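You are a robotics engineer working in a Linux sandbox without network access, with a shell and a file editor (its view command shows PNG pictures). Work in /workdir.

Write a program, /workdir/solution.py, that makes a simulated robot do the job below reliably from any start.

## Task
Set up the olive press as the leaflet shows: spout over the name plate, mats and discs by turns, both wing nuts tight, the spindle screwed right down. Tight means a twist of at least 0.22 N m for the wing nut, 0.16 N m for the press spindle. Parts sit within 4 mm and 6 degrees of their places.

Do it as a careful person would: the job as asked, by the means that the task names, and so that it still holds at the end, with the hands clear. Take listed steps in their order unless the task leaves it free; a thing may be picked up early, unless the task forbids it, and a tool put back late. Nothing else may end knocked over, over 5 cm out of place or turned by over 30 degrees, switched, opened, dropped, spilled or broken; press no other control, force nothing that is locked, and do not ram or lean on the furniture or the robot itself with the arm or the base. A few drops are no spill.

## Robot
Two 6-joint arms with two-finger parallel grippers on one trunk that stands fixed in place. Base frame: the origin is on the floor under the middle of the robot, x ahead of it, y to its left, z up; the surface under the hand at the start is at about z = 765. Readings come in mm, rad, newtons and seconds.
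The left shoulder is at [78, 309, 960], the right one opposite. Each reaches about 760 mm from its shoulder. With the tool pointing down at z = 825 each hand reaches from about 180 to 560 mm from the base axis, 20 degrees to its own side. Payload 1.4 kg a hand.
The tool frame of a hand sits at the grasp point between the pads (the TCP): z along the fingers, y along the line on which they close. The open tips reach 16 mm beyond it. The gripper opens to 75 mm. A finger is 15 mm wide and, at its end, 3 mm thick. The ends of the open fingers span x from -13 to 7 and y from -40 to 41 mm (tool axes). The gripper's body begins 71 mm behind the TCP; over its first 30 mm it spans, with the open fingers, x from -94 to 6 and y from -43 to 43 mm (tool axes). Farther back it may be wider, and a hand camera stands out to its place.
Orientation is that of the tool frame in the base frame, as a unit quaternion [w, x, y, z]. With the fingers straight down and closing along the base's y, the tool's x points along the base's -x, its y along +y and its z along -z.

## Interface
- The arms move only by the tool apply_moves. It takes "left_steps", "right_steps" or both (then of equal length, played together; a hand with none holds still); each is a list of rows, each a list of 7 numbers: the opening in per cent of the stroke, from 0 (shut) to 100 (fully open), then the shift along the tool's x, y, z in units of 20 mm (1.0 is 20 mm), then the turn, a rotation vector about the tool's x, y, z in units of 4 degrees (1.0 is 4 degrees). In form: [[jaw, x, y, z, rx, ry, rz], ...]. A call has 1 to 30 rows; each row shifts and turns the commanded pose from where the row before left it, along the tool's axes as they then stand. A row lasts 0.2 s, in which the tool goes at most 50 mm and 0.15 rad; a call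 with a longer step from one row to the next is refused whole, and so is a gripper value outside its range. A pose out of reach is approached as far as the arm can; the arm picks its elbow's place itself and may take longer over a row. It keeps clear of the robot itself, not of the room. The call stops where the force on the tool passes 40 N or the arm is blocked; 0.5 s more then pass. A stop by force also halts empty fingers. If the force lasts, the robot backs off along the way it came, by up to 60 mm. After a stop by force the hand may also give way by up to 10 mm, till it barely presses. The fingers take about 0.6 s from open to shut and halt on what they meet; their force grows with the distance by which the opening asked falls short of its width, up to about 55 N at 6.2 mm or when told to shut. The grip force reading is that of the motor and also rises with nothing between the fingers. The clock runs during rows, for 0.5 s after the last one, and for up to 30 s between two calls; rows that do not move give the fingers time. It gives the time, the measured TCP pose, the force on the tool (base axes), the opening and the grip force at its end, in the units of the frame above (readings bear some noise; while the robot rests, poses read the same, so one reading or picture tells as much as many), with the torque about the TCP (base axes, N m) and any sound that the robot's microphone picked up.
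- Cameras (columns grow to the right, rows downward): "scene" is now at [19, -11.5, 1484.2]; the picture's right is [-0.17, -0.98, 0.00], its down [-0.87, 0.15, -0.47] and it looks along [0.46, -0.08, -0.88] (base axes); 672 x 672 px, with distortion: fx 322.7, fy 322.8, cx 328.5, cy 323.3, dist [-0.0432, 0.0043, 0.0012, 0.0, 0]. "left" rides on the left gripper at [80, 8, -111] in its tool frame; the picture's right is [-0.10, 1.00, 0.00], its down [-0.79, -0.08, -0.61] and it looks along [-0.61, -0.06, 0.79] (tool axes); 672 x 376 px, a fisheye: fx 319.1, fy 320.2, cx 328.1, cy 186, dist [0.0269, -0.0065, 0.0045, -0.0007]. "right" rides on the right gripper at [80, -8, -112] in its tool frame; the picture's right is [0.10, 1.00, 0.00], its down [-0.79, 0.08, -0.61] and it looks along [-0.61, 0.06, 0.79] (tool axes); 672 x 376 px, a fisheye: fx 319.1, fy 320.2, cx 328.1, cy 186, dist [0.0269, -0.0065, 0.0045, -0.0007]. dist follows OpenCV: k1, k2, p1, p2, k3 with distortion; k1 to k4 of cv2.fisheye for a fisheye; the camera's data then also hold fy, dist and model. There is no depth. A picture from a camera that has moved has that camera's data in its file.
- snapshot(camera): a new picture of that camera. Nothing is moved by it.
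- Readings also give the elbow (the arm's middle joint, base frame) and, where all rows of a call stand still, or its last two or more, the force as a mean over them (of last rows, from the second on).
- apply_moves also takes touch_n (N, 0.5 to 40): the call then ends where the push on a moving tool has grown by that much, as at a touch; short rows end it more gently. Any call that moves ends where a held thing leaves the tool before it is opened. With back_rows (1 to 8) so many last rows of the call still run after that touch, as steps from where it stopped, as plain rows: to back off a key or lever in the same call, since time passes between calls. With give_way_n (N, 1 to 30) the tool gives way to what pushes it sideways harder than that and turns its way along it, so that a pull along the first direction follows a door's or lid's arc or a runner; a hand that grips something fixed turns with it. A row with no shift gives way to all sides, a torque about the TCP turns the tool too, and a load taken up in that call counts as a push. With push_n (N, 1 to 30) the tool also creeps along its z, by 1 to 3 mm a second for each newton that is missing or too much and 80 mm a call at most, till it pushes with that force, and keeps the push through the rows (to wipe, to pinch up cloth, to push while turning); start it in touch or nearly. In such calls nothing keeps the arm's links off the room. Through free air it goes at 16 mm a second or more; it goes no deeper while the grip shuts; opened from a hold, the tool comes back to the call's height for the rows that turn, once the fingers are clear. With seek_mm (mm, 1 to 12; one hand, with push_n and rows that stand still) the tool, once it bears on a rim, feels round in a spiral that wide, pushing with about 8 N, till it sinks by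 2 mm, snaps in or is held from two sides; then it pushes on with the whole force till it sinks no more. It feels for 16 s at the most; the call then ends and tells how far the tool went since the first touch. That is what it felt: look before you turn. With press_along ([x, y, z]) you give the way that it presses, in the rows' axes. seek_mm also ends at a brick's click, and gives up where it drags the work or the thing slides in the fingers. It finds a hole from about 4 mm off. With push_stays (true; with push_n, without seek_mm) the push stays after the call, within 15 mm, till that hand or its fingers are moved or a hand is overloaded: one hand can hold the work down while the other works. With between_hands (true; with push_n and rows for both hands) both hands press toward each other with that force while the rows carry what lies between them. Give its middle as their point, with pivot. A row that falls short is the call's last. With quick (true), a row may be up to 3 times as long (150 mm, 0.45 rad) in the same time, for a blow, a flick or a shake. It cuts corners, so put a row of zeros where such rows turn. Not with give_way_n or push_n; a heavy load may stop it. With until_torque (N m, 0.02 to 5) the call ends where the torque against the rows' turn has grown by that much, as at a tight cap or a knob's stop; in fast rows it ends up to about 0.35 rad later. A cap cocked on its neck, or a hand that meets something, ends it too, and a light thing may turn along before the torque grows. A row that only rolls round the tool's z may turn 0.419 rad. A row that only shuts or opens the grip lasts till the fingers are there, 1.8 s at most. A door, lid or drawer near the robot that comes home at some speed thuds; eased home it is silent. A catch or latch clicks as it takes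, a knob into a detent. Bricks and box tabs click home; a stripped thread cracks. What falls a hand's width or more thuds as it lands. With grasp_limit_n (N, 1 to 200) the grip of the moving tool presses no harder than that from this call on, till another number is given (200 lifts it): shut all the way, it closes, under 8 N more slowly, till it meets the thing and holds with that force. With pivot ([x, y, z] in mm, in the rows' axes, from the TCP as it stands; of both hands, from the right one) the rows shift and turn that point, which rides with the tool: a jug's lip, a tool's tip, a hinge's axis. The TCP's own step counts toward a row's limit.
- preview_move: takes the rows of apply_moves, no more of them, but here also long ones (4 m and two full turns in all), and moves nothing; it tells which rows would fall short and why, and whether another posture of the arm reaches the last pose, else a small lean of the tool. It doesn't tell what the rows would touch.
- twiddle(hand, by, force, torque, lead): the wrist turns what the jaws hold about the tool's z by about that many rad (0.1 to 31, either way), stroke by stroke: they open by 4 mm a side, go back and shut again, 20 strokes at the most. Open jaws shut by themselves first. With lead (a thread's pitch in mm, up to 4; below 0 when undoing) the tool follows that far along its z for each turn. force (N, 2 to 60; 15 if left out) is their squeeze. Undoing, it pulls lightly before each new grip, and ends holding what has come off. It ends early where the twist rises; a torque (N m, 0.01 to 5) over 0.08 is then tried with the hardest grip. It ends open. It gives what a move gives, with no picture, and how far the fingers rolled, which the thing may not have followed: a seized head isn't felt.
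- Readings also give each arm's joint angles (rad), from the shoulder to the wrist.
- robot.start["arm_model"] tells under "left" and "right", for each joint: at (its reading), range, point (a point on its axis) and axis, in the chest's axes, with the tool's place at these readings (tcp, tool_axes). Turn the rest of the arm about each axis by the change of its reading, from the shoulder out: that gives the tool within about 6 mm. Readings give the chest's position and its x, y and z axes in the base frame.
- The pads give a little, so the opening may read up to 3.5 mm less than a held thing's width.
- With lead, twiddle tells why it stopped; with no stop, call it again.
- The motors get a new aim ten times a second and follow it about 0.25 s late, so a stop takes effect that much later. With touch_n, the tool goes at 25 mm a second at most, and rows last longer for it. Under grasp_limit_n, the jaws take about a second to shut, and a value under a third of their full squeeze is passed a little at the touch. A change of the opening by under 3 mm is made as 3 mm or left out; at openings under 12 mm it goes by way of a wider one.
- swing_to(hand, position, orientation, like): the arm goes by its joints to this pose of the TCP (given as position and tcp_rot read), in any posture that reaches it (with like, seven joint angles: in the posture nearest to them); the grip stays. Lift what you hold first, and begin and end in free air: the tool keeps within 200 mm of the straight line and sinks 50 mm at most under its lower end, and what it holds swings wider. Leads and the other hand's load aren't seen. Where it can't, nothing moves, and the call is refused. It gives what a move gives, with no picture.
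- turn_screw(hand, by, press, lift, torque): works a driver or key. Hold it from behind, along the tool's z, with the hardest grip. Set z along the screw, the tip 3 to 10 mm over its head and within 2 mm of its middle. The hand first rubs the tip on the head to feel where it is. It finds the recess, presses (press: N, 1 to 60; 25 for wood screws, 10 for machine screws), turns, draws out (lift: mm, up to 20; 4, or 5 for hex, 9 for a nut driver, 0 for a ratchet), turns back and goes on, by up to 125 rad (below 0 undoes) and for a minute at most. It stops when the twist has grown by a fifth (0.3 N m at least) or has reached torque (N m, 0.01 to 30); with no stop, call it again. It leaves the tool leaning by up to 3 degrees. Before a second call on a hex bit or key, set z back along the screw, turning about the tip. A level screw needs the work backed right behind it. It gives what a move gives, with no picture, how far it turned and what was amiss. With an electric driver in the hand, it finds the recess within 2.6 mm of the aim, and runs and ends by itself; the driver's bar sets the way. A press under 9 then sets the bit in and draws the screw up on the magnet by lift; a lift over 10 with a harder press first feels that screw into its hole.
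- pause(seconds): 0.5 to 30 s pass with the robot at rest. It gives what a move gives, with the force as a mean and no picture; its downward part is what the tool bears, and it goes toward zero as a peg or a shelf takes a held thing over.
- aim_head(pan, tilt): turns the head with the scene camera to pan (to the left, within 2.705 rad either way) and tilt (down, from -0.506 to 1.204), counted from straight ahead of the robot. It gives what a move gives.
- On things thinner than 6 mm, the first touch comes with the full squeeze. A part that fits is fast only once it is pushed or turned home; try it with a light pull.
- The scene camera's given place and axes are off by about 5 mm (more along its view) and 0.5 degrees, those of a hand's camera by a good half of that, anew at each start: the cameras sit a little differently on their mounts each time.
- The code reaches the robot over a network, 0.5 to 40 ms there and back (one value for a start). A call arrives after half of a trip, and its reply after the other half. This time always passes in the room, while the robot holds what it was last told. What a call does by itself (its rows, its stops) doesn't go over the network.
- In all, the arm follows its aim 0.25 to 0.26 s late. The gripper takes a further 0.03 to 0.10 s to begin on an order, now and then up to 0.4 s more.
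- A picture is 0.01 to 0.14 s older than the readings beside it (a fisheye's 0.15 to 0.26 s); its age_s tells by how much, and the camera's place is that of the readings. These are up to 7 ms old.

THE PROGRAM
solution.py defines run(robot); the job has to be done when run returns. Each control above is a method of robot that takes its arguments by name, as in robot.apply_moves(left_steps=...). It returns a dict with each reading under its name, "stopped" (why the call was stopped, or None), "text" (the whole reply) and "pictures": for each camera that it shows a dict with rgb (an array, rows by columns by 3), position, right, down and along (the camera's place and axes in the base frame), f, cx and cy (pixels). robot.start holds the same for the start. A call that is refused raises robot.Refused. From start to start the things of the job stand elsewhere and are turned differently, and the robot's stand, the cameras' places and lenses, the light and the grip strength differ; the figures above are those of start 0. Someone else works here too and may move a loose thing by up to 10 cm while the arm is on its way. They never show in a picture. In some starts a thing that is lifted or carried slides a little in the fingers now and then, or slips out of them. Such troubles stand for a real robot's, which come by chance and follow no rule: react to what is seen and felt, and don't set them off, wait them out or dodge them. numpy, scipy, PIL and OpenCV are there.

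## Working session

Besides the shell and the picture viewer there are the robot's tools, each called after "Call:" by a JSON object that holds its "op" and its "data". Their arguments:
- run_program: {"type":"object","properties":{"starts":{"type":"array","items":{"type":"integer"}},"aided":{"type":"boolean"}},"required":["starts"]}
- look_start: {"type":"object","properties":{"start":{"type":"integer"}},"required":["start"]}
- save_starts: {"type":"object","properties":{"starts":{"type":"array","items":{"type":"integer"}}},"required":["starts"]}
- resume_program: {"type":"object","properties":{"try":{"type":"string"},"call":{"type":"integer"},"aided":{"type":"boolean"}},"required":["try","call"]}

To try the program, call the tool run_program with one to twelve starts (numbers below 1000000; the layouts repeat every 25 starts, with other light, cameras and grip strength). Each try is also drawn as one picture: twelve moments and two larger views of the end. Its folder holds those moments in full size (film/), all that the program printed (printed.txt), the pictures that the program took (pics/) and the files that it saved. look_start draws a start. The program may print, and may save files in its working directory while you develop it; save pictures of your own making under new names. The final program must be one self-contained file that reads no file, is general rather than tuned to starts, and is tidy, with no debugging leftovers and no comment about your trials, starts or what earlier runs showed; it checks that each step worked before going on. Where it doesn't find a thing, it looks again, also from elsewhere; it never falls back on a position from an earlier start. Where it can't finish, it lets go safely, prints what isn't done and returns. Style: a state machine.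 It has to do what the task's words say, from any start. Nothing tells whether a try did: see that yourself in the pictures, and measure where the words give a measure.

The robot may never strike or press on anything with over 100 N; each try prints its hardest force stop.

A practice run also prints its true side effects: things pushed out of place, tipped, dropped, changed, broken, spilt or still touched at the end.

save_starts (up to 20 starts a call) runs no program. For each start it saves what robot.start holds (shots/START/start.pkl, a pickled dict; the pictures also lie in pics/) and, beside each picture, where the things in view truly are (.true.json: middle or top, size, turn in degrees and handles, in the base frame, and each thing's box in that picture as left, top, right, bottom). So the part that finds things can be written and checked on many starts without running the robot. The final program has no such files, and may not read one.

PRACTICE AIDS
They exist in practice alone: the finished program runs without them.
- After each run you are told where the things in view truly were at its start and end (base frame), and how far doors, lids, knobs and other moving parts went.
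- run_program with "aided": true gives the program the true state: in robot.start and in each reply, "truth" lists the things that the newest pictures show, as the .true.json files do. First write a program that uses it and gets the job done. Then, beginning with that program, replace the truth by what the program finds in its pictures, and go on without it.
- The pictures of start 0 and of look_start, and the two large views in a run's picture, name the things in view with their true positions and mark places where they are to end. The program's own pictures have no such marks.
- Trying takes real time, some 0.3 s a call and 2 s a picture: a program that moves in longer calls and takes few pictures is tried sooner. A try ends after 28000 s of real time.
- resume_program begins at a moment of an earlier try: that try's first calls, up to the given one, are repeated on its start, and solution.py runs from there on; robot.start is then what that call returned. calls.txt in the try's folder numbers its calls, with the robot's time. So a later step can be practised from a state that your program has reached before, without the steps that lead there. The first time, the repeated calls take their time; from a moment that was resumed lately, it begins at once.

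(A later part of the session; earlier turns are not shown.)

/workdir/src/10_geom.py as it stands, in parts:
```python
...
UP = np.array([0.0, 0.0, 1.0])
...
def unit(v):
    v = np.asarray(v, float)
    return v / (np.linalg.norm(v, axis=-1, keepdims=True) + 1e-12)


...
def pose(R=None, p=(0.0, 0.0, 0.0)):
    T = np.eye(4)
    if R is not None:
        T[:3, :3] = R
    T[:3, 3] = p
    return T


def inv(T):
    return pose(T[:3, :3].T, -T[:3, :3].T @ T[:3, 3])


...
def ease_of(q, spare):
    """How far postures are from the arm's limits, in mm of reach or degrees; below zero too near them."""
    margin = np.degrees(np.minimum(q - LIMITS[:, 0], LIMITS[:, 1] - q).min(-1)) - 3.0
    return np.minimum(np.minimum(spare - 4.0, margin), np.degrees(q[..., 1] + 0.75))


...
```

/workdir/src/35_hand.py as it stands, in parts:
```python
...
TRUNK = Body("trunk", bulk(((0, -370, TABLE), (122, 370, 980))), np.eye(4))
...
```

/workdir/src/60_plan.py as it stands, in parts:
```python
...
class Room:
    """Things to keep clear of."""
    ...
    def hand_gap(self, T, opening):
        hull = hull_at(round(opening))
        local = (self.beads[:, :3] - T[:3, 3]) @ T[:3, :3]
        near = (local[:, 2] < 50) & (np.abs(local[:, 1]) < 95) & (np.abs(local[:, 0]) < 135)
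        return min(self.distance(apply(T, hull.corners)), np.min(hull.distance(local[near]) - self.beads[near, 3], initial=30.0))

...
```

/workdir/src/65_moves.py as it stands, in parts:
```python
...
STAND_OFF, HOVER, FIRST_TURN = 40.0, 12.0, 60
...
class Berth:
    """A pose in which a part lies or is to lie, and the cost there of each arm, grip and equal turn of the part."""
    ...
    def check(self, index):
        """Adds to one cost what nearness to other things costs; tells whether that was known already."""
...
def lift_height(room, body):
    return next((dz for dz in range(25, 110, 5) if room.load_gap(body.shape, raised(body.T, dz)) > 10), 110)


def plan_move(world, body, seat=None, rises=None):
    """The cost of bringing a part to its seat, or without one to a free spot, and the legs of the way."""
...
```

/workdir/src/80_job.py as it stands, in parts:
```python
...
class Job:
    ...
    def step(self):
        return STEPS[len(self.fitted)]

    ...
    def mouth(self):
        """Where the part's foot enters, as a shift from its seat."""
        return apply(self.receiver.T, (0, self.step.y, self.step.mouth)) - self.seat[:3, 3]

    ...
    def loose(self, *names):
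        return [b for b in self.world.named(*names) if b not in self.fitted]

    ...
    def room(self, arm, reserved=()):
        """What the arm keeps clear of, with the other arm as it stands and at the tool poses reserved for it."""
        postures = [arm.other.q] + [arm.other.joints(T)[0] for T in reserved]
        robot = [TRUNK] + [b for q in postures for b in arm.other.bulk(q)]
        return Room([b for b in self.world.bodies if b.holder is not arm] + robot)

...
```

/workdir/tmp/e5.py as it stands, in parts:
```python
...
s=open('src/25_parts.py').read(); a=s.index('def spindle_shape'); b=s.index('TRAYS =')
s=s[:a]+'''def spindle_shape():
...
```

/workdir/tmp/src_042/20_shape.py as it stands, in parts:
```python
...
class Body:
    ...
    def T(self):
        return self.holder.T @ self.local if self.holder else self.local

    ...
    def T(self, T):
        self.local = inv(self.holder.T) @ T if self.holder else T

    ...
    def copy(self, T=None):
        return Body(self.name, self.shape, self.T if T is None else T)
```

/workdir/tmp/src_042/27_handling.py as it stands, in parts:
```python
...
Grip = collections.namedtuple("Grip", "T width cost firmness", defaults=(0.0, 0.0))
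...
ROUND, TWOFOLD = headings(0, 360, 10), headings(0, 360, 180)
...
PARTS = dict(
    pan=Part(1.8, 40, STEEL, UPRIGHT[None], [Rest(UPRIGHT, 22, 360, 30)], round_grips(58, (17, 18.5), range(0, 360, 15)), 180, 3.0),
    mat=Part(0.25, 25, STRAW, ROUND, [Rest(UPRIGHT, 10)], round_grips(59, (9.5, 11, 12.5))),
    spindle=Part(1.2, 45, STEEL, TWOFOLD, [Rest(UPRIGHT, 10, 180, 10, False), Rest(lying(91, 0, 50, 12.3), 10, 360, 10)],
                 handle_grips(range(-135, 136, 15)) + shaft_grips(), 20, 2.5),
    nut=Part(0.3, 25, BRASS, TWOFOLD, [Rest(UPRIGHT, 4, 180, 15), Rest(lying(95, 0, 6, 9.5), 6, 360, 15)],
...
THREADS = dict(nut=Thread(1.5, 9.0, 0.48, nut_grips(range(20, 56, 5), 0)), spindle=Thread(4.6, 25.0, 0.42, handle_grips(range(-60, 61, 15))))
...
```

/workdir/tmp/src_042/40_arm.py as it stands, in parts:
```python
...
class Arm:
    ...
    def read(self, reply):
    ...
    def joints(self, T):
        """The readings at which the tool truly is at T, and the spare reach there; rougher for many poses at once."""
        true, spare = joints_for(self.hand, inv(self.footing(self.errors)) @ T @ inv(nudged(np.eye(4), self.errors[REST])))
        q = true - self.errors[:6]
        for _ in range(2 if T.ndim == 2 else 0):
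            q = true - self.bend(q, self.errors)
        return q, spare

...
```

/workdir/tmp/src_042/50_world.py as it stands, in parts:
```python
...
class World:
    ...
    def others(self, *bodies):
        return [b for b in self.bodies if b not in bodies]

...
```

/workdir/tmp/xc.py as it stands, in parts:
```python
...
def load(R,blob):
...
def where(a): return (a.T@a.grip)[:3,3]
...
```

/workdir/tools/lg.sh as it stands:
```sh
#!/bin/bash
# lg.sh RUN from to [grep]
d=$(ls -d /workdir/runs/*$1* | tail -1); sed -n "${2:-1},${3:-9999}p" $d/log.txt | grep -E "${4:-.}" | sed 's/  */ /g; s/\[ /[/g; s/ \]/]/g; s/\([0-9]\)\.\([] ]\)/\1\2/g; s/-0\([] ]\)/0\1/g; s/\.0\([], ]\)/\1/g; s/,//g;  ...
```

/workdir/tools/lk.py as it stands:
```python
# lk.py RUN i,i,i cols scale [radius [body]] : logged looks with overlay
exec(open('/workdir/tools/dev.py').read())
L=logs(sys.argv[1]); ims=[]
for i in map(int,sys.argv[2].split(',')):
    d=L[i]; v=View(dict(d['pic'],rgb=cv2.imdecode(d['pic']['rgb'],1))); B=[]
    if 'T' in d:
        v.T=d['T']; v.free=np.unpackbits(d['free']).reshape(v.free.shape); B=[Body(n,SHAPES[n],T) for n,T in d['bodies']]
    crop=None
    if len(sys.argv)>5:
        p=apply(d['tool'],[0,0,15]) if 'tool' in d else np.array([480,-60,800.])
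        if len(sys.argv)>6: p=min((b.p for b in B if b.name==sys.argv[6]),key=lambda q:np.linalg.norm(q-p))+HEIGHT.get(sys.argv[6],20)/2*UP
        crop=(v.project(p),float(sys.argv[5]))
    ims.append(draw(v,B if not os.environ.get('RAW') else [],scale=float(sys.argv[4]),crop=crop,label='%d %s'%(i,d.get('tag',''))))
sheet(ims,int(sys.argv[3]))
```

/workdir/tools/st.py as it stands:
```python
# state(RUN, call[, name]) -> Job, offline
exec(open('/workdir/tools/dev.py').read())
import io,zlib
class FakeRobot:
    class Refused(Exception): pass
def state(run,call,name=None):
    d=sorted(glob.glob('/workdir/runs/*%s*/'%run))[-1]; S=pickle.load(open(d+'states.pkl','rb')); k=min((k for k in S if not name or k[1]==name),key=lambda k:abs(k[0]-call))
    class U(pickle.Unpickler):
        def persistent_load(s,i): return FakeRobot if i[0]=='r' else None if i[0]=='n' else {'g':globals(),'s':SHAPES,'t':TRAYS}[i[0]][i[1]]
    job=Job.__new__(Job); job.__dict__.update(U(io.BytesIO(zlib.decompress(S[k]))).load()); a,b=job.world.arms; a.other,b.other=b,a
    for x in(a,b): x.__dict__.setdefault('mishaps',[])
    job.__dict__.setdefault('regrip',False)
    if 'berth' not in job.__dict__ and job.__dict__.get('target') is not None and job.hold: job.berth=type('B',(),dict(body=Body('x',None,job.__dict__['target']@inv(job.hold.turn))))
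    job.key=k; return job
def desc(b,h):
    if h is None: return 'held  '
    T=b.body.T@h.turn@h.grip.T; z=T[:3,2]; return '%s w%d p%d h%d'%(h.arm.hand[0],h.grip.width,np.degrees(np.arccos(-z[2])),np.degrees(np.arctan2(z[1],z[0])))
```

```bash
cd /workdir && W=125 tools/lg.sh 043_start118 1 1900 | awk '/nut: DROPPED/{f=1} f{print}' | grep -v "^ \[[0-9]*\][lr] base" | grep -vE "LOCATE|RECOVER|CARRY" | head -62;  W=125 tools/lg.sh 043_start123 1 1900 | awk '/spindle: DROPPED/{f=1} f{print}' | grep -v "^ \[[0-9]*\][lr] base" | grep -vE "LOCATE|RECOVER|CARRY|Setback" | head -12
```

```text
Setback with the nut: DROPPED ('drop' 'carry' 0.14) at [422.4 -234.9 861.8].
 found nut [394.9 -277.9 781.9] y-37 t82.1
432 1823s PICK nut right w19 o35 p33 h-42
 [85]r nut 0.62/54 d0.7/0.8 [380.8 -407.4 772.7] y-65 t1.4 T [383 -405] z773 y115 t0 LOW leaflet 0.09/32nut 0.19/53
 closed 18.7 miss [-0.3 0.2 -0.2]
 [86]r nut 0.59/42 d0.8/1.6 [380.1 -407.9 795.8] y-65 t0.5 T [382 -405] z796 y115 t0 LOW leaflet 0.04/25nut 0.19/72
444 1861s FIT nut right w20 o36 p33 h63
 [87]r nut 0.60/40 d2.3/1.5 [507.7 9.5 933] y39 t1.9 T [510 13] z933 y-140 t1
 [88]l nut 0.64/17 d0.5/0 [507.9 9.8 932.8] y39 t1.9 T [510 13] z933 y-140 t1
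 settle 4 lower True mouth [0 0 1] from [0.2 0 1.8] to [1.7 1.5 0.3]
 wind r 60 tz -0.01 open 18.7
 thread False [510 10.4 934] y-20 t0.5
 [89]r nut 0.64/40 d0.7/0.9 [507.6 15.2 937.6] y40 t0.8 T [509 18] z938 y-139 t1
 [90]l nut 0.58/17 d0.0/0.2 [507.6 15.2 937.6] y40 t0.8 T [509 18] z938 y-139 t1
 settle 4 lower True mouth [0 0 1] from [-1.1 1.3 8.8] to [1 -0.5 -1]
 wind r 60 tz 0.02 open 18.7
 thread True [508.9 12.5 926] y-20 t0.4
473 2103s INSPECT nut 
 [91]l nut 0.64/31 d0.9/0.7 [508.6 12.1 925.3] y-20 t0.2 T [511 15] z925 y160 t0
 [92]r nut 0.66/54 d0.4/0.9 [509.1 12.1 925.4] y-20 t0.9 T [511 15] z925 y160 t0
475 2110s PICK nut right w41 o57 p7 h-27
 [93]r nut 0.37/54 d0.3/1.6 [394.7 -278 781.7] y-36 t83.4 T [390 -282] z766 y-38 t126
 closed 40.2 miss [0.2 0.9 0.3]
 [94]r nut 0.29/59 d0.5/0.1 [393.3 -278.4 804.6] y-36 t83.1 T [389 -282] z789 y-37 t125
489 2144s SET_DOWN nut right w42 o58 p15 h-90
 [95]r nut 0.37/57 d3.0/15.2 [461 -342.9 816.2] y-180 t110.1 T [463 -330] z795 y-172 t137
 [96]r nut 0.58/51 d2.2/7.6 [462.8 -342.2 783.3] y-175 t100.5 T [464 -329] z766 y-174 t126
494 2157s PICK nut right w41 o57 p20 h-84
 [97]r nut 0.46/48 d3.7/5.5 [463.2 -344.4 780.3] y2 t95.4 T [464 -329] z766 y-174 t126
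 closed 40.3 miss [0.2 0 2.7]
 [98]r nut 0.27/60 d0.6/0.1 [463.9 -344.2 802.6] y2 t95.4 T [464 -329] z789 y-174 t126
509 2202s FIT nut right w42 o58 p80 h40
 [99]r nut 0.36/59 d6.9/3.9 [512.8 -136.3 941.3] y-50 t4.1 T [508 -139] z936 y132 t31 LOW leaflet 0.08/78
 [100]l nut 0.21/24 d0.2/0 [512.9 -136.3 941.2] y-50 t4.1 T [508 -139] z936 y132 t31
 settle 4 lower True mouth [0 0 1] from [0 -0.4 3.2] to [0.2 0 1.6]
 wind r 60 tz -0.01 open 40.3
 thread False [507 -143.2 934.7] y-112 t0.6
 [101]r nut 0.34/60 d8.7/15 [502.9 -144.1 935.9] y-51 t15.2 T [503 -141] z929 y132 t43 LOW leaflet 0.03/71
 [102]l nut 0.00/0 d0.3/0.1 [503.2 -144.2 935.9] y-51 t15.2 T [503 -141] z929 y132 t43
Setback with the nut: a pose is out of the right arm's reach.
532 2371s SET_DOWN nut right w42 o58 p4 h-32
 [103]r nut 0.32/60 d1.0/0.4 [321 -46.5 805.2] y-140 t95.2 T [328 -50] z792 y44 t123
 [104]r nut 0.40/55 d2.6/10.2 [321.2 -45 774.5] y-137 t105 T [329 -50] z759 y43 t126
537 2386s PICK nut left w41 o57 p5 h128
 [105]l nut 0.46/57 d1.6/1.8 [320.6 -45 773] y-135 t105.8 T [329 -50] z759 y43 t126
 closed 40.3 miss [-1.6 -2.6 2.2]
 [106]l nut 0.62/69 d11.9/21.3 [319.8 -43.6 806] y-136 t127.6 T [329 -49] z779 y44 t126
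553 2434s SET_DOWN nut left w42 o58 p26 h12
 [107]l nut 0.54/69 d1.5/0.1 [319.6 -50.8 802.1] y-80 t95.3 T [336 -46] z788 y100 t94
 [108]l nut 0.39/64 d4.1/6.5 [319.2 -49.5 778] y-84 t91.8 T [335 -44] z758 y101 t90
558 2448s PICK nut left w41 o57 p6 h-97
 [109]l nut 0.50/57 d2.2/2 [320.8 -48 777.8] y-84 t90.4 T [335 -44] z758 y101 t90
 closed 40.2 miss [0 -0.6 0.4]
 [110]l nut 0.45/62 d2.1/0.8 [321.2 -47.8 799.3] y-84 t91 T [334 -43] z780 y101 t90
569 2481s FIT nut left w42 o58 p91 h-0
 [111]l nut 0.60/62 d2.1/0.9 [510.5 -140 940.2] y-91 t0.4 T [512 -138] z940 y76 t2 LOW leaflet 0.18/48
 [112]r nut 0.00/0 d0.1/0 [510.4 -140.1 940.2] y-91 t0.4 T [512 -138] z940 y76 t2
 settle 4 STOP 580 stopped in row 5 (left hand): the held thing left the tool; the commanded pose is now the measured one
 SOUND 580 heard: thud
Setback with the nut: stopped in row 5 (left hand): the held thing left the tool; the commanded pose is now the measured one.
 found nut [375.3 -141 777.2] y-15 t111.2
619 2655s PICK nut right w41 o57 p2 h118
 found spindle [537.3 -289.2 777.4] y152 t79.6
 found spindle [536.9 -289.1 777.6] y154 t78.4
 found spindle [537.3 -289.5 777.6] y153 t79.5
 found spindle [535.8 -289.1 778.7] y153 t79.8
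 found spindle [535.5 -289.1 778.5] y153 t79.2
 found spindle [536.1 -289.5 778.8] y153 t79.5
 found spindle [535.8 -289.6 779] y153 t79.3
 found spindle [535.1 -289.5 779.5] y153 t79.7
 found spindle [535.8 -289.5 779.1] y153 t79.7
 found spindle [536.7 -289.1 778.5] y153 t79.7
 found spindle [535.4 -289.4 779] y153 t79.7
 found spindle [536 -289.2 778.6] y153 t79.4
```

```bash
cd /workdir && W=125 tools/lg.sh 043_start118 1 1900 | awk '/^619 /{f=1} f{print}' | grep -v "^ \[[0-9]*\][lr] base" | grep -vE "LOCATE|RECOVER|CARRY" | head -24; W=125 tools/lg.sh 043_start123 1 1900 | awk '/spindle: DROPPED/{f=1} f{print}' | head -8; W=125 tools/lg.sh 043_start111 1 1900 | awk '/nut: DROPPED.*0.19/{f=1} f{print} /PICK spindle/{exit}' | grep -v "^ \[[0-9]*\][lr] base" | grep -vE "LOCATE|RECOVER|CARRY"; sed -n '/def nut_shape/,/^def [a-z_]*tray/p' src/25_parts.py | head -70
```

```text
 found nut [375.3 -141 777.2] y-15 t111.2
619 2655s PICK nut right w41 o57 p2 h118
 [121]r nut 0.61/52 d0.4/3.4 [375.4 -141.4 777.2] y-13 t114.2 T [374 -148] z759 y-12 t126
 closed 40.3 miss [0 -0.7 0.7]
 [122]r nut 0.57/55 d3.2/15 [375.5 -141.8 803.7] y-7 t128.7 T [376 -148] z782 y-9 t126
634 2704s SET_DOWN nut right w42 o58 p29 h87
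 [123]r nut 0.72/55 d0.7/1.3 [460.1 -342.1 813] y179 t94.6 T [462 -328] z803 y179 t92
 [124]r nut 0.61/46 d4.7/4.3 [456.2 -345.1 780.8] y174 t92.9 T [458 -331] z766 y180 t90
639 2717s PICK nut right w41 o49 p13 h-82
 [125]r nut 0.67/50 d0.8/14.1 [456.4 -344.3 780.7] y-17 t91.1 T [458 -331] z766 y180 t90
Setback with the nut: it lies otherwise than it seemed.
 found nut [458.2 -345.1 777.8] y-20 t92.7
Setback with the nut: no grip takes it to its seat.
 found nut [456.6 -344.7 779.4] y-26 t90.6
Setback with the nut: no grip takes it to its seat.
 found nut [456.4 -344.5 780.8] y-25 t92.1
Setback with the nut: no grip takes it to its seat.
 found nut [456.5 -345 781.5] y-23 t91.5
Setback with the nut: no grip takes it to its seat.
 found nut [456.3 -344.8 781.4] y-18 t86.7
Setback with the nut: no grip takes it to its seat.
 found nut [455.3 -345.2 782.9] y-20 t91.4
Setback with the nut: no grip takes it to its seat.
 found nut [455.2 -345.3 782.5] y-21 t91.1
Setback with the spindle: DROPPED ('drop' 'carry' 0.17) at [537.1 -240.2 920.1].
493 2121s RECOVER spindle 
494 2122s LOCATE spindle 
 [93]r base 0.73/166 tray 0.67/49 tray 0.74/158 
498 2130s LOCATE spindle 
 found spindle [537.3 -289.2 777.4] y152 t79.6
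Setback with the spindle: no grip takes it to its seat.
498 2141s RECOVER spindle 
Setback with the nut: DROPPED ('drop' 'carry' 0.19) at [429.3 -398.2 833.7].
 found nut [405.7 -394.4 779.5] y145 t107.6
Setback with the nut: no grip takes it to its seat.
 found nut [405.1 -394.2 780.3] y141 t111.1
Setback with the nut: no grip takes it to its seat.
 found nut [406.8 -394.2 787.9] y154 t128.3
499 2009s PICK nut right w41 o57 p2 h19
 [101]r nut 0.61/60 d3.8/2.3 [406.7 -396.2 791.1] y-22 t128.3 T [416 -382] z767 y-19 t126
 closed 40.3 miss [0.1 0.8 1.3]
 [102]r nut 0.57/66 d3.3/3.7 [406.1 -398.1 818.3] y-17 t130.5 T [415 -382] z791 y-19 t126
512 2045s SET_DOWN nut right w42 o58 p37 h26
 [103]r nut 0.61/65 d2.9/6.2 [313.3 -46.5 802.6] y-62 t90.4 T [329 -35] z789 y-58 t91 LOW leaflet 0.10/53
 [104]r nut 0.35/65 d4.1/6.6 [314 -49.4 777.6] y-59 t92.4 T [329 -39] z758 y-60 t90 LOW leaflet 0.17/52
517 2058s PICK nut left w41 o57 p5 h143
 [105]l nut 0.43/55 d1.3/2.4 [315.1 -48.8 777.4] y-56 t90.9 T [329 -39] z758 y-60 t90
 closed 40 miss [0.3 -1.1 -0.1]
 [106]l nut 0.54/58 d3.3/2.8 [317.3 -48.7 798.2] y-55 t92 T [331 -40] z781 y-61 t90
533 2107s FIT nut left w42 o58 p91 h-3
 [107]l nut 0.63/58 d1.6/1.6 [508.3 -139.9 941.7] y-89 t0.1 T [511 -134] z940 y-78 t3 LOW leaflet 0.16/36
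 [108]r nut 0.00/0 d0.0/0 [508.3 -139.9 941.7] y-89 t0.1 T [511 -134] z940 y-78 t3
 STOP 541 stopped in row 4 (left hand): the held thing left the tool; the commanded pose is now the measured one
Setback with the nut: stopped in row 4 (left hand): the held thing left the tool; the commanded pose is now the measured one.
 found nut [507.2 -140.5 924.7] y105 t5.4
551 2169s PICK nut right w19 o35 p49 h87
 [111]r nut 0.57/56 d0.4/5.7 [507.5 -140.4 924.9] y107 t0.9 T [511 -135] z926 y-73 t0 LOW leaflet 0.16/74
 closed 18.6 miss [-0.5 -0.3 0.1]
 [112]r nut 0.53/38 d0.8/0.9 [507.1 -140.3 947.5] y107 t1.2 T [511 -135] z948 y-73 t0 LOW leaflet 0.12/72
563 2205s FIT nut right w20 o36 p49 h48
 [113]r nut 0.61/37 d0.8/1.1 [506.7 -141.6 937] y70 t1.2 T [511 -136] z936 y-110 t1 LOW leaflet 0.07/50
 [114]l nut 0.53/16 d0.2/0.1 [506.7 -141.7 936.8] y70 t1.2 T [511 -136] z936 y-110 t1
 settle 2 lower True mouth [0 0 1] from [-0.2 -0.1 2.9] to [0.4 -1.2 -1.2]
 wind r 60 tz -0.03 open 18.6
 thread True [506.6 -141.2 924.2] y10 t0.6
578 2319s INSPECT nut 
 [115]l nut 0.63/35 d0.9/1 [507.2 -140.7 924.5] y11 t0.9 T [511 -135] z925 y-169 t0
 [116]r nut 0.62/57 d0.4/1.8 [507.2 -141.1 924.7] y11 t2.4 T [511 -135] z925 y-169 t0 LOW leaflet 0.19/85
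580 2324s PICK spindle right w24 o40 p36 h84
def nut_shape():
    s = Shape(2.0, 1.15)
    s.circle(10.45, 0, (1, -1), hint=GOLDEN)
    s.circle(9.3, 11, (1, 1), hint=GOLDEN, crease=0.0)
    s.circle(4.55, 11, (-1, 0), hint=GOLDEN, **PAINTED)
    s.rod((0, 0, 0), (0, 0, 11), 10.45, 9.3, hint=GOLDEN)
    s.tube(9.1, 0, 10.9, bore=4.7)
    s.tube(9.7, 0.2, 4, bore=5.0)
    wing = [(11.0, 2.8), (18.1, 10.2), (19.4, 15.3), (18.0, 20.4), (15.0, 21.2), (11.5, 19.2), (8.6, 11.5)]
    for side in (1, -1):
        for (x0, z0), (x1, z1) in zip(wing, wing[1:]):
            out = unit([side * (z1 - z0), 0, x0 - x1])
            for y in (1, -1):
                s.line((side * x0, 1.3 * y, z0), (side * x1, 1.3 * y, z1), out + [0, y, 0], fillet=0.8, crease=0.0, hint=GOLDEN)
            s.line((side * x1, -1.3, z1), (side * x1, 1.3, z1), (side * (x1 - 15), 0, z1 - 15), fillet=0.8, span=27.0, crease=0.0, hint=GOLDEN)
        s.solids.append((pose(rot([np.pi / 2, 0, 0]), (side * 15.3, 0, 16.6)), np.array([4.7, 4.7, 1.9]), 0.0))
        s.box((side * 12 - 3, -1.9, 8), (side * 12 + 3, 1.9, 13))
    return s


def spindle_shape():
    s = Shape(2.0)
    for side in (1, -1):
        s.rod((side * 13, 0, HANDLE_Z), (side * 32, 0, HANDLE_Z), 5.5)
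        s.ball((side * 38.6, 0, HANDLE_Z), 7.1, RED)
        s.solids.append((pose(rot([0, np.pi / 2, 0]), (side * 38.6, 0, HANDLE_Z)), np.array([6.4, 6.4, 3.0]), 0.0))
    s.solids.append((pose(rot([0, np.pi / 2, 0]), (0, 0, HANDLE_Z)), np.array([5.3, 5.3, 43.0]), 0.0))
    s.rod((0, 0, 42), (0, 0, 58), 12.2)
    s.circle(12.2, 58, (0.92, 0.38), span=22.5)
    s.circle(9.2, 61, (0.38, 0.92), span=22.5)
    s.circle(12.2, 41.2, (1, -1))
    s.rod((0, 0, 5), (0, 0, 40), 7.6, rim=0.5)
    s.circle(5.0, -0.2, (1, -1))
    s.tube(11.8, 41.5, 57.8)
    s.tube(8.8, 57, 60.7)
    s.tube(7.0, 4, 44)
    s.tube(4.8, 0.2, 5)
    return s


TRAYS = (tray_shape([(65, -5), (65, 95), (-35, 5), (-35, 100)], pin=((70, -95), 14.8, 25.6, 7.15)),
         tray_shape([(-70, -5)], [(-45, -100), (45, -100)], spindle=((-60, 100), 16.4, 29.8, 9.0)))
MARKS = dict(pan=spout_shape())
SHAPES = dict(tray=tray_shape(), leaflet=leaflet_shape(), base=base_shape(), pan=pan_shape(), pin=pin_shape(), disc=disc_shape(),
              mat=mat_shape(), block=block_shape(), beam=beam_shape(), nut=nut_shape(), spindle=spindle_shape())
```

```bash
cd /workdir && sed -n 1,200p src/25_parts.py | sed -n '1,14p;95,200p'; grep -n "def grasp" -A14 src/*.py
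```

```text
# ------------------------------------------------------------------ the press and its parts
# Sizes are in mm. Each origin lies in the middle of the part's foot, with z up as it is fitted.

TABLE = 765.0
FELT, PEDESTAL = 8.0, 20.0
BASE_TOP, POST_Y, POST_SHOULDER, POST_TOP = 32.5, 75.0, 132.0, 162.0
PAN_PLATFORM, PIN_LENGTH = 14.0, 72.0
HANDLE_Z = 51.0
PAINTED, UNSEEN = dict(span=0.0, rim=0.0), dict(rim=0.0, crease=0.0)


def tray_shape(pedestals=(), rails=(), **sockets):


def pin_shape():
    s = Shape(2.0)
    s.rod((0, 0, 3), (0, 0, PIN_LENGTH - 3), 5.85)
    s.circle(4.15, PIN_LENGTH + 0.2, (1, 1), rim=2.5)
    s.circle(4.15, -0.2, (1, -1), rim=2.5)
    s.tube(5.8, 3, PIN_LENGTH - 3)
    s.tube(4.1, 0, PIN_LENGTH)
    return s


def disc_shape():
    s = Shape()
    s.circle(28.85, 3.9, (1, 1), fillet=1.2, crease=0.5)
    s.circle(28.85, 1.1, (1, -1), fillet=1.2, crease=0.5)
    s.circle(6.45, 5.05, (-1, 1))
    s.tube(29.5, 0.3, 4.6, bore=6.7)
    return s


def mat_shape():
    s = Shape(faintness=1.7)
    s.circle(28.75, 10.7, (1, 1), fillet=1.15, crease=0.0)
    s.circle(28.75, 1.5, (1, -1), fillet=1.15, crease=0.0)
    s.circle(6.55, 11.9, (-1, 0), hint=LIGHT, **PAINTED)
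    s.circle(21.4, 11.8, (-1, 0), hint=RED, **PAINTED)
    s.circle(23.9, 11.8, (1, 0), hint=RED, **PAINTED)
    s.tube(29.2, 0.5, 11.5, bore=6.8)
    return s


def block_shape():
    s = Shape()
    s.circle(27.3, 0.3, (1, -1))
    s.circle(27.8, 22.1, (0.92, 0.38), span=22.5)
    s.circle(24.6, 25.1, (0.38, 0.92), span=22.5, crease=0.3)
    s.rod((0, 0, 1), (0, 0, 21), 27.8)
    s.circle(14.05, 26.1, (1, 0), hint=YELLOW, **PAINTED)
    s.circle(6.5, 0, (-1, 0), hint=LIGHT, crease=3.0, **PAINTED)
    s.tube(27.3, 0.6, 21.9, bore=6.6)
    s.tube(24.3, 20, 24.9)
    s.tube(13.8, 20, 25.9)
    return s


def beam_shape():
    s = Shape(4.0)
    s.box_edges((-16, -97, 0), (16, 97, 20), fillet=0.45)
    s.edges[s.edges[:, 4] != 0, 14:16] = 0.4
    s.box((-15.7, -96.7, 0.3), (15.7, 96.7, 19.7))
    for y, r in ((-POST_Y, 5.0), (POST_Y, 5.0), (0.0, 7.9)):
        for z in (0, 20):
            s.circle(r, z, (-1, 0), (0, y), hint=LIGHT, crease=2.0, **PAINTED)
    s.circle(13.4, 20, (1, 0), **PAINTED)
    return s


def nut_shape():
    s = Shape(2.0, 1.15)
    s.circle(10.45, 0, (1, -1), hint=GOLDEN)
    s.circle(9.3, 11, (1, 1), hint=GOLDEN, crease=0.0)
    s.circle(4.55, 11, (-1, 0), hint=GOLDEN, **PAINTED)
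    s.rod((0, 0, 0), (0, 0, 11), 10.45, 9.3, hint=GOLDEN)
    s.tube(9.1, 0, 10.9, bore=4.7)
    s.tube(9.7, 0.2, 4, bore=5.0)
    wing = [(11.0, 2.8), (18.1, 10.2), (19.4, 15.3), (18.0, 20.4), (15.0, 21.2), (11.5, 19.2), (8.6, 11.5)]
    for side in (1, -1):
        for (x0, z0), (x1, z1) in zip(wing, wing[1:]):
            out = unit([side * (z1 - z0), 0, x0 - x1])
            for y in (1, -1):
                s.line((side * x0, 1.3 * y, z0), (side * x1, 1.3 * y, z1), out + [0, y, 0], fillet=0.8, crease=0.0, hint=GOLDEN)
            s.line((side * x1, -1.3, z1), (side * x1, 1.3, z1), (side * (x1 - 15), 0, z1 - 15), fillet=0.8, span=27.0, crease=0.0, hint=GOLDEN)
        s.solids.append((pose(rot([np.pi / 2, 0, 0]), (side * 15.3, 0, 16.6)), np.array([4.7, 4.7, 1.9]), 0.0))
        s.box((side * 12 - 3, -1.9, 8), (side * 12 + 3, 1.9, 13))
    return s


def spindle_shape():
    s = Shape(2.0)
    for side in (1, -1):
        s.rod((side * 13, 0, HANDLE_Z), (side * 32, 0, HANDLE_Z), 5.5)
        s.ball((side * 38.6, 0, HANDLE_Z), 7.1, RED)
        s.solids.append((pose(rot([0, np.pi / 2, 0]), (side * 38.6, 0, HANDLE_Z)), np.array([6.4, 6.4, 3.0]), 0.0))
    s.solids.append((pose(rot([0, np.pi / 2, 0]), (0, 0, HANDLE_Z)), np.array([5.3, 5.3, 43.0]), 0.0))
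    s.rod((0, 0, 42), (0, 0, 58), 12.2)
    s.circle(12.2, 58, (0.92, 0.38), span=22.5)
    s.circle(9.2, 61, (0.38, 0.92), span=22.5)
    s.circle(12.2, 41.2, (1, -1))
    s.rod((0, 0, 5), (0, 0, 40), 7.6, rim=0.5)
    s.circle(5.0, -0.2, (1, -1))
    s.tube(11.8, 41.5, 57.8)
    s.tube(8.8, 57, 60.7)
    s.tube(7.0, 4, 44)
    s.tube(4.8, 0.2, 5)
    return s


TRAYS = (tray_shape([(65, -5), (65, 95), (-35, 5), (-35, 100)], pin=((70, -95), 14.8, 25.6, 7.15)),
         tray_shape([(-70, -5)], [(-45, -100), (45, -100)], spindle=((-60, 100), 16.4, 29.8, 9.0)))
MARKS = dict(pan=spout_shape())
SHAPES = dict(tray=tray_shape(), leaflet=leaflet_shape(), base=base_shape(), pan=pan_shape(), pin=pin_shape(), disc=disc_shape(),
              mat=mat_shape(), block=block_shape(), beam=beam_shape(), nut=nut_shape(), spindle=spindle_shape())
src/10_geom.py:84:def grasp(centre, heading, pitch, lean=0.0, pad=PAD):
src/10_geom.py-85-    """The tool's pose with this point of its pads at the centre and its fingers pitched toward the heading."""
src/10_geom.py-86-    R = rot_z(np.radians(heading)) @ rot([np.radians(lean), 0, 0]) @ rot([0, -np.radians(pitch), 0]) @ DOWN_POSE
src/10_geom.py-87-    return pose(R, np.array(centre, float) - R @ pad)
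src/10_geom.py-88-
src/10_geom.py-89-
src/10_geom.py-90-def nudged(T, x):
src/10_geom.py-91-    """The pose shifted by x[:3] and turned about its own origin by x[3:], in the room's axes."""
src/10_geom.py-92-    return pose(rot(x[3:]) @ T[:3, :3], T[:3, 3] + x[:3])
src/10_geom.py-93-
src/10_geom.py-94-
src/10_geom.py-95-def difference(A, B):
src/10_geom.py-96-    """The x for which nudged(B, x) is A."""
src/10_geom.py-97-    return np.r_[A[:3, 3] - B[:3, 3], rotvec(A[:3, :3] @ B[:3, :3].T)]
src/10_geom.py-98-
```

```bash
cd /workdir && python tools/lk.py 043_start123 93,94 2 1 && cp tmp/m.png tmp/m1.png && python tools/lk.py 043_start118 124,125 2 1 && python -c "
import cv2,numpy as np
cv2.imwrite('/workdir/tmp/m.png',np.vstack([cv2.imread('/workdir/tmp/m1.png'),cv2.imread('/workdir/tmp/m.png')]))"; python - <<'E'
import pickle
for r in ('043_start123','043_start118'):
    S=pickle.load(open('/workdir/runs/%s/states.pkl'%r,'rb')); print([k for k in S if k[0]>=(493 if '123' in r else 634)])
E
```

```text
[(493, 'recover'), (498, 'choose'), (504, 'choose'), (510, 'choose'), (519, 'choose'), (534, 'choose'), (556, 'choose'), (594, 'choose'), (644, 'choose'), (692, 'choose'), (740, 'choose'), (790, 'choose'), (836, 'choose'), (884, 'choose')]
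[(634, 'set_down'), (639, 'choose'), (639, 'pick'), (644, 'recover'), (648, 'choose'), (657, 'choose'), (666, 'choose'), (678, 'choose'), (690, 'choose'), (712, 'choose'), (744, 'choose'), (779, 'choose'), (825, 'choose'), (879, 'choose'), (929, 'choose')]
```

View /workdir/tmp/m.png

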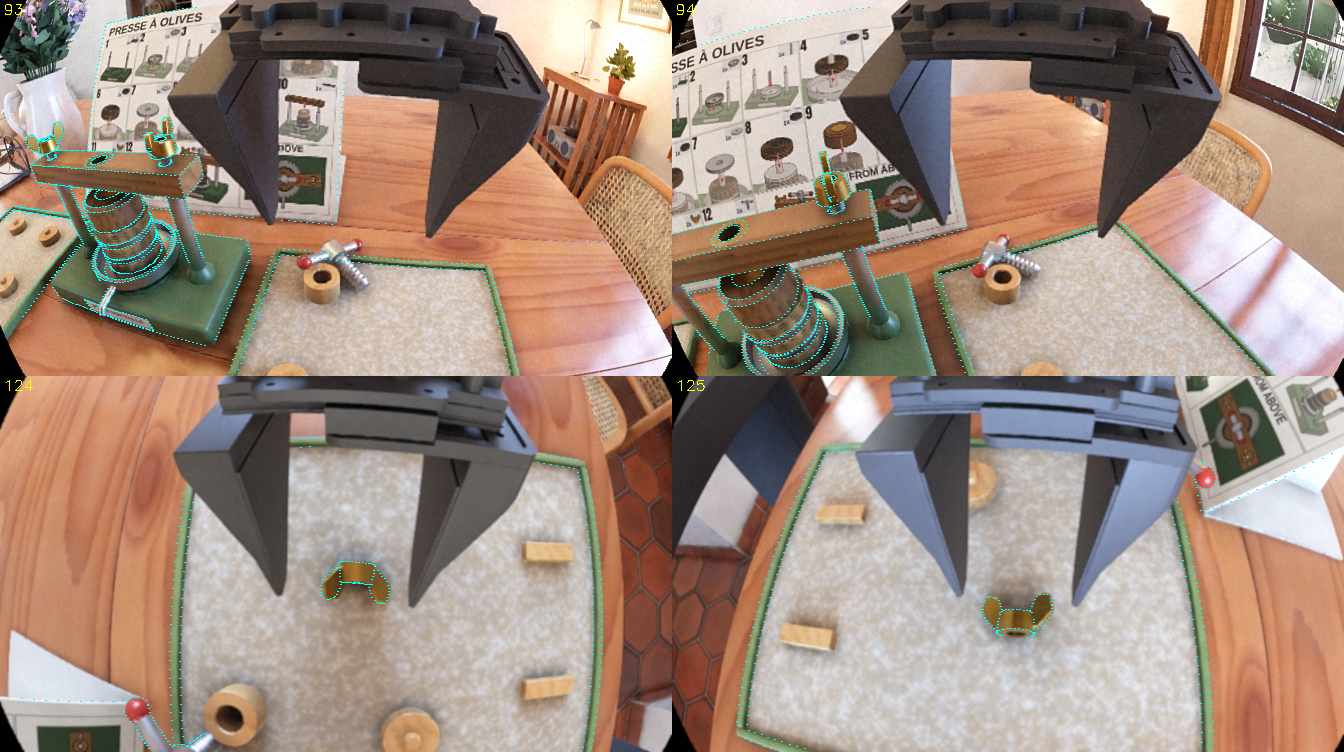

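```bash
cd /workdir && for f in runs/0[2-4]*/log.txt; do awk -v f=$f '/^[0-9]+ [0-9]+s /{s=$3" "$4; if($3=="PICK")n++} /STOP.*left the tool/{print f, s, "pick#"n, ($0~/settle/)?"(lowering)":""}' $f; done | sed 's/runs.//; s/.log.txt//' | grep -E "CARRY|PICK" | sort -t_ -k2 | uniq | column -c 200
cat > tmp/r11.py <<'E'
exec(open('/workdir/tools/st.py').read())
job=state('043_start123',498,'choose'); body=job.loose('spindle')[0]; part=PARTS['spindle']; room=Room(job.world.others(body)+[TRUNK])
print(body.T)
b=Berth(job.world.arms,room,body,part.grips,part.turns,(0,lift_height(room,body)))
res=[]
for i in zip(*np.where(np.isfinite(b.cost))):
    g=b.grips[i[1]]; T=b.tools[i[1:]]; c=b.cost[i]; b.check(i)
    res.append((room.hand_gap(T,g.width+8),room.hand_gap(T,g.width),c,b.cost[i],i[0],g.width,g.T[:3,3].round(),T[:3,2].round(2)))
for r in sorted(res,key=lambda r:-min(r[:2]))[:14]: print(*[np.round(x,1) for x in r])
print(plan_move(job.world,body)[0])
E
python tmp/r11.py
```

```text
[[  -0.71    0.08    0.7   537.25]
 [   0.64   -0.33    0.69 -289.17]
 [   0.29    0.94    0.18  777.43]
 [   0.      0.      0.      1.  ]]
-0.4 -0.0 3.4 inf 0 15 [-2. -7. 21.] [ 0.4  0.5 -0.8]
-0.6 0.2 3.1 inf 0 15 [-2. -7. 21.] [ 0.3  0.4 -0.9]
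-0.7 0.4 2.8 inf 0 15 [-2. -8. 20.] [ 0.2  0.3 -0.9]
-0.9 0.7 2.6 inf 0 15 [-2. -8. 18.] [ 0.1  0.2 -1. ]
-2.0 -2.0 6.6 inf 0 12 [-30.  -7.  49.] [ 0.3  0.2 -0.9]
-2.0 -2.0 6.8 inf 0 12 [-29.  -7.  49.] [ 0.4  0.1 -0.9]
-2.0 -2.0 6.4 inf 0 12 [-30.  -8.  49.] [ 0.2  0.4 -0.9]
-2.0 -2.0 7.0 inf 0 12 [-30.  -6.  49.] [ 0.5 -0.  -0.8]
-2.1 -2.0 7.2 inf 0 12 [-31.  -5.  50.] [ 0.6 -0.2 -0.8]
-2.2 -1.4 15.2 inf 0 12 [23. -6. 48.] [ 0.6  0.2 -0.8]
-2.3 -1.9 5.2 inf 0 12 [-31.  -5.  51.] [ 0.5 -0.3 -0.8]
-2.4 -1.7 6.6 inf 0 12 [22. -7. 49.] [ 0.3  0.2 -0.9]
-2.4 -0.3 8.3 inf 0 12 [23. -7. 49.] [ 0.4  0.1 -0.9]
-2.3 -2.4 11.4 inf 0 12 [22. -7. 47.] [ 0.4  0.5 -0.8]
infbash: column: command not found
```

```bash
cd /workdir && for f in runs/*/log.txt; do awk -v f=$f '/^[0-9]+ [0-9]+s /{s=$3" "$4; if($3=="PICK")n++} /STOP.*left the tool/{print f, s, "pick#"n, ($0~/settle/)?"(lowering)":""}' $f; done | sed 's/runs.//; s/.log.txt//' | grep -E "CARRY|PICK" | sort -t_ -k2 | uniq | paste - - - ; grep -h "FIT nut.* w4" runs/035*/log.txt runs/041*/log.txt | wc -l; grep -c "SET_DOWN" runs/035*/log.txt runs/041*/log.txt | sed 's/runs.//; s/.log.txt//' | tr '\n' ' '; grep -h -A2 "FIT pin" runs/035*/log.txt runs/041*/log.txt | grep -o "\][lr] pin [0-9./]* d[0-9./]*" | paste - - - - - -
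```

```text
033_start100 PICK mat pick#7 	033_start101 PICK block pick#11 	033_start102 CARRY nut pick#12 
033_start102 CARRY spindle pick#14 	033_start102 PICK spindle pick#15 	033_start107 CARRY mat pick#3 
034_start108 CARRY block pick#10 	034_start108 CARRY pan pick#1 	028_start113 CARRY mat pick#8 
028_start113 CARRY pan pick#1 	028_start113 CARRY pan pick#2 	042_start113 PICK disc pick#9 
043_start117 PICK mat pick#12 	028_start117 PICK nut pick#12 	041_start152 CARRY disc pick#6 
041_start162 PICK pan pick#2 	025_start53 CARRY pan pick#1 	025_start66 CARRY pan pick#3 
025_start71 CARRY pan pick#1 	027_start81 PICK beam pick#1 	
1
035_start125:0 035_start129:1 035_start131:0 035_start135:0 035_start137:1 035_start138:0 035_start144:0 035_start145:1 035_start146:0 035_start149:0 041_start150:2 041_start151:1 041_start152:0 041_start153:0 041_start155:1 041_start157:0 041_start158:0 041_start161:0 041_start162:0 041_start166:4 ]r pin 0.65/39 d1.2/0.1	]l pin 0.48/22 d0.4/0.1	]r pin 0.53/40 d1.5/1.5	]l pin 0.84/23 d3.3/3.6	]r pin 0.68/37 d1.6/0.4	]l pin 0.59/25 d3.8/2.2
]r pin 0.71/40 d0.6/0.7	]l pin 0.48/28 d0.5/0.5	]r pin 0.75/40 d1.2/0.3	]l pin 0.58/28 d0.8/0.2	]r pin 0.74/42 d0.9/0.3	]l pin 0.58/30 d0.3/0.1
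]r pin 0.66/41 d1.3/0.2	]l pin 0.57/27 d0.9/0.5	]r pin 0.70/40 d2.5/0.2	]l pin 0.54/23 d0.4/0.1	]r pin 0.66/41 d0.5/0.2	]l pin 0.54/23 d0.6/0.1
]r pin 0.65/41 d2.8/0.3	]l pin 0.63/29 d1.1/0.4	]r pin 0.74/40 d0.8/0.6	]l pin 0.81/22 d0.1/0.1	]r pin 0.55/42 d4.9/0.9	]l pin 0.73/23 d0.7/0.2
]r pin 0.67/40 d2.7/0.2	]l pin 0.59/24 d0.4/0.1	]r pin 0.77/41 d0.8/0.4	]l pin 0.60/26 d0.7/0.3	]r pin 0.60/50 d3.6/3.1	]l pin 0.30/25 d0.1/0.0
]r pin 0.61/40 d1.4/0.1	]l pin 0.61/24 d0.4/0.0	]r pin 0.68/38 d1.0/0.4	]l pin 0.50/24 d0.9/0.3	]r pin 0.63/40 d1.5/1.1	]l pin 0.61/26 d0.9/0.2
]r pin 0.74/43 d1.5/0.6	]l pin 0.70/23 d0.5/0.3	]r pin 0.70/44 d1.7/0.9	]l pin 0.63/24 d0.2/0.1		
```

```bash
cd /workdir && grep -l "FIT nut.* w4" runs/0[2-4]*/log.txt | tr '\n' ' '; echo; for f in $(grep -l "FIT nut.* w4" runs/0[34]*/log.txt); do echo $f; grep -A9 "FIT nut.* w4" $f | grep -E "FIT|thread|STOP|\]. nut" | cut -c1-60 | sed 's/  */ /g' | head -4 | tr '\n' '|'; echo; done; grep -E "PICK|SET_DOWN|Setback" runs/041_start166/log.txt | tail -12
```

```text
runs/033_start111/log.txt runs/035_start131/log.txt runs/043_start111/log.txt runs/043_start118/log.txt 
runs/033_start111/log.txt
680 2716s FIT nut right w42 o58 p26 h40| [98]r nut 0.68/59 d1.6/0.6 [ 507.1 -142.4 940.3] y-51 t0.| [99]l nut 0.36/8 d0.1/0.1 [ 507.2 -142.6 940.3] y-51 t0.6| thread True [ 507.2 -140. 925.6] y-110 t1.0|
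runs/035_start131/log.txt
648 2474s FIT nut right w42 o58 p24 h49| [94]r nut 0.67/56 d1.2/1.5 [ 510.5 -139.5 936.3] y-41 t1.| [95]l nut 0.48/8 d0.2/0.1 [ 510.6 -139.5 936.1] y-41 t1.9| thread True [ 511.8 -138.8 926.8] y-100 t0.2|
runs/043_start111/log.txt
533 2107s FIT nut left w42 o58 p91 h-3| [107]l nut 0.63/58 d1.6/1.6 [ 508.3 -139.9 941.7] y-89 t0| [108]r nut 0.00/0 d0.0/0.0 [ 508.3 -139.9 941.7] y-89 t0.| STOP 541 stopped in row 4 (left hand): the held thing left|
runs/043_start118/log.txt
509 2202s FIT nut right w42 o58 p80 h40| [99]r nut 0.36/59 d6.9/3.9 [ 512.8 -136.3 941.3] y-50 t4.| [100]l nut 0.21/24 d0.2/0.0 [ 512.9 -136.3 941.2] y-50 t4| thread False [ 507. -143.2 934.7] y-112 t0.6|
300 1472s PICK beam right w32 o48 p33 h-31
311 1495s SET_DOWN beam right w33 o49 p30 h-30
316 1508s PICK beam right w32 o48 p32 h-29
327 1531s SET_DOWN beam right w33 o49 p29 h-30
332 1545s PICK beam right w32 o48 p32 h-31
346 1576s SET_DOWN beam right w33 o49 p29 h-29
351 1591s PICK beam right w32 o48 p32 h-29
386 1779s PICK nut right w19 o35 p49 h30
822 3571s PICK nut right w19 o35 p34 h35
1156 5146s PICK spindle right w24 o40 p55 h85
Setback with the spindle: something is in the fingers' way.
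1165 5168s PICK spindle right w24 o40 p55 h84
```

```bash
cd /workdir && grep -n "def ease_of" -B32 -A6 src/10_geom.py | sed -n '1,45p' | cut -c1-170; cat > tmp/r12.py <<'E'
exec(open('/workdir/tools/st.py').read())
for run in ('041_start166','041_start155','041_start150','041_start151','035_start129','035_start145'):
  S=pickle.load(open(glob.glob('/workdir/runs/%s/'%run)[0]+'states.pkl','rb')); K=list(S)
  for k,n in zip(K,K[1:]):
    if k[1]!='carry': continue
    job=state(run,k[0],'carry'); body=job.part; arm=body.holder
    if n[1]!='set_down' and body.name!='beam': continue
    grips=[Grip(inv(body.local), arm.opening + 2)]; room=Room(job.world.others(body)+[TRUNK]); th=body.name in THREADS
    g=Berth([arm],room,body.copy(job.seat),grips,ROUND if th else PARTS[body.name].turns,(job.step.drop,job.mouth[2]+HOVER),60*th)
    e=np.array([ease_of(*arm.joints(s[0])) for s in [g.tools,*g.stations]]); i=e.min(0).argmax(); T=g.stations[2][0,i]
    print(run,k,n[1],body.name,arm.hand,inv(body.local)[:3,3].round(1),'ease',e[:,i].round(1),'back',[ease_of(*arm.joints(g.tools[0,i]@pose(p=40*w))).round(1) for w in (unit(T[2,:3]*[1,0,1]),-UP)],'gap %.1f'%room.hand_gap(g.tools[0,i],arm.opening+10),np.degrees(arm.joints(T)[0]).round())
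E
python tmp/r12.py | sed 's/np.float64//g'
```

```text
107-
108-def wrap(a, period=2 * np.pi):
109-    return (a + period / 2) % period - period / 2
110-
111-
112-# ------------------------------------------------------------------ kinematics
113-
114-UPPER, FORE, FORE_RISE, WRIST_LINK = 264.0, 252.24, np.arctan2(60.0, 245.0), 74.0
115-WRIST_IN_TOOL = np.array([-44.0, 0.0, -166.3])
116-LIMITS = np.array([[-2.58, 2.58], [-1.535, 2.059], [0.035, 3.054], [-1.535, 1.535], [-1.535, 1.535], [-2.059, 2.059]])
117-
118-
119-def shoulder(hand):
120-    return np.array([60.0, 300.0 if hand == "left" else -300.0, 960.0])
121-
122-
123-def joints_for(hand, T):
124-    """Joint angles (yaw, shoulder, elbow, pitch, sway, roll) and the spare reach in mm, for one pose or many."""
125-    wx, wy, wz = np.moveaxis(T[..., :3, :3] @ WRIST_IN_TOOL + T[..., :3, 3] - shoulder(hand), -1, 0)
126-    yaw = np.arctan2(wy, wx)
127-    c, s = np.cos(yaw)[..., None], np.sin(yaw)[..., None]
128-    ahead, aside = c * T[..., 0, :3] + s * T[..., 1, :3], c * T[..., 1, :3] - s * T[..., 0, :3]
129-    lean = np.arctan2(ahead[..., 2], -T[..., 2, 2])
130-    sway, roll = np.arcsin(np.clip(aside[..., 2], -1, 1)), np.arctan2(-aside[..., 0], aside[..., 1])
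131-    r, h = np.hypot(wx, wy) - 20.0 - WRIST_LINK * np.sin(lean), wz + WRIST_LINK * np.cos(lean)
132-    d, rise = np.hypot(r, h), np.arctan2(h, r)
133-    a = np.arccos(np.clip((UPPER ** 2 + d * d - FORE ** 2) / (2 * UPPER * d), -1, 1))
134-    b = np.arccos(np.clip((FORE ** 2 + d * d - UPPER ** 2) / (2 * FORE * d), -1, 1))
135-    lift, elbow = np.pi / 2 - rise - a, FORE_RISE + a + b
136-    return np.stack([yaw, lift, elbow, np.pi - lean - lift - elbow, sway, roll], -1), UPPER + FORE - d
137-
138-
139:def ease_of(q, spare):
140-    """How far postures are from the arm's limits, in mm of reach or degrees; below zero too near them."""
141-    margin = np.degrees(np.minimum(q - LIMITS[:, 0], LIMITS[:, 1] - q).min(-1)) - 3.0
142-    return np.minimum(np.minimum(spare - 4.0, margin), np.degrees(q[..., 1] + 0.75))
143-
144-
145-def arm_frames(hand, q):
041_start166 (291, 'carry') set_down beam right [-0.4 64.7 17.4] ease [10.9  6.3  1.4 -5.7] back [(-3.8), (-0.3)] gap 13.5 [  12.   66.   17.   91.   27. -101.]
041_start166 (309, 'carry') set_down beam right [ 0.1 64.7 19.2] ease [13.4  9.8  5.  -0.2] back [(0.4), (3.1)] gap 13.8 [  12.   61.   28.   85.   29. -102.]
041_start166 (325, 'carry') set_down beam right [ 0.1 64.4 18.6] ease [12.9  9.7  4.9 -0.4] back [(0.3), (3.1)] gap 13.7 [  12.   61.   27.   85.   28. -102.]
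041_start166 (344, 'carry') set_down beam right [-0.1 62.7 19.3] ease [12.7  8.4  3.5 -1.7] back [(-1.2), (2.1)] gap 13.9 [  12.   62.   24.   86.   29. -102.]
041_start166 (361, 'carry') fit beam right [ 0.  85.7 12.7] ease [16.  12.9  9.5  5.6] back [(5.9), (6.2)] gap 13.3 [  8.  58.  38.  79.  35. -98.]
041_start155 (313, 'carry') set_down beam right [ 0.4 63.5 17.9] ease [13.2  9.7  5.6  0.6] back [(1.4), (3.6)] gap 13.4 [  13.   60.   30.   84.   28. -101.]
041_start155 (330, 'carry') fit beam right [ 0.2 86.9 15.7] ease [15.1 11.9  8.4  4.4] back [(5.2), (5.8)] gap 13.8 [ 10.  57.  38.  81.  32. -96.]
041_start150 (49, 'carry') set_down pan left [-1.3 -7.4 24.6] ease [-119.9 -120.8 -121.7 -122.7] back [(-127.4), (-139.2)] gap -3.7 [-43.  80.  14. 110.  27. 129.]
041_start150 (319, 'carry') fit beam left [ -0.1 -45.   12.7] ease [34.7 30.1 25.1 19.7] back [(20.8), (31.0)] gap 16.5 [-24.  50.  48.  57. -48. -53.]
041_start150 (1001, 'carry') set_down spindle right [-0.1 10.  30.7] ease [-59.  -59.  -59.  -59.  -33.5 -24.4 -50.3] back [(-59.0), (-58.2)] gap 2.4 [ 37.  32. 135. -66. -26. 174.]
041_start151 (156, 'carry') set_down mat right [-4.3  0.1 12. ] ease [51.4 48.1 44.7 41.2] back [(43.9), (48.1)] gap -1.5 [27. 41. 70. 44.  1.  5.]
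041_start151 (299, 'carry') fit beam left [  0.2 -64.6  13.7] ease [38.2 34.5 29.4 24. ] back [(25.1), (31.4)] gap 12.9 [-23.  48.  52.  56. -47. -57.]
035_start129 (289, 'carry') fit beam left [  0.1 -26.1  13.3] ease [44.2 41.9 36.7 31.1] back [(31.9), (42.3)] gap 8.1 [-29.  45.  56.  44. -41. -52.]
035_start129 (960, 'carry') set_down spindle right [  0.  -14.3  16.9] ease [ 8.7  9.9 11.2 12.4  8.9  4.8  4.8] back [(17.6), (4.9)] gap -5.3 [ 13.  28. 131. -73.  48.  -3.]
035_start145 (298, 'carry') fit beam right [ 0.1 -2.6 17.8] ease [30.1 26.9 23.7 20.2] back [(20.8), (21.9)] gap 10.6 [21. 43. 54. 65. 36. 62.]
035_start145 (965, 'carry') set_down spindle right [ 0.9  9.1 29.9] ease [-55.  -55.1 -55.1 -55.1 -41.8   1.  -43. ] back [(-55.1), (-53.8)] gap 2.5 [ 41.  30. 136. -66. -36. 170.]
```

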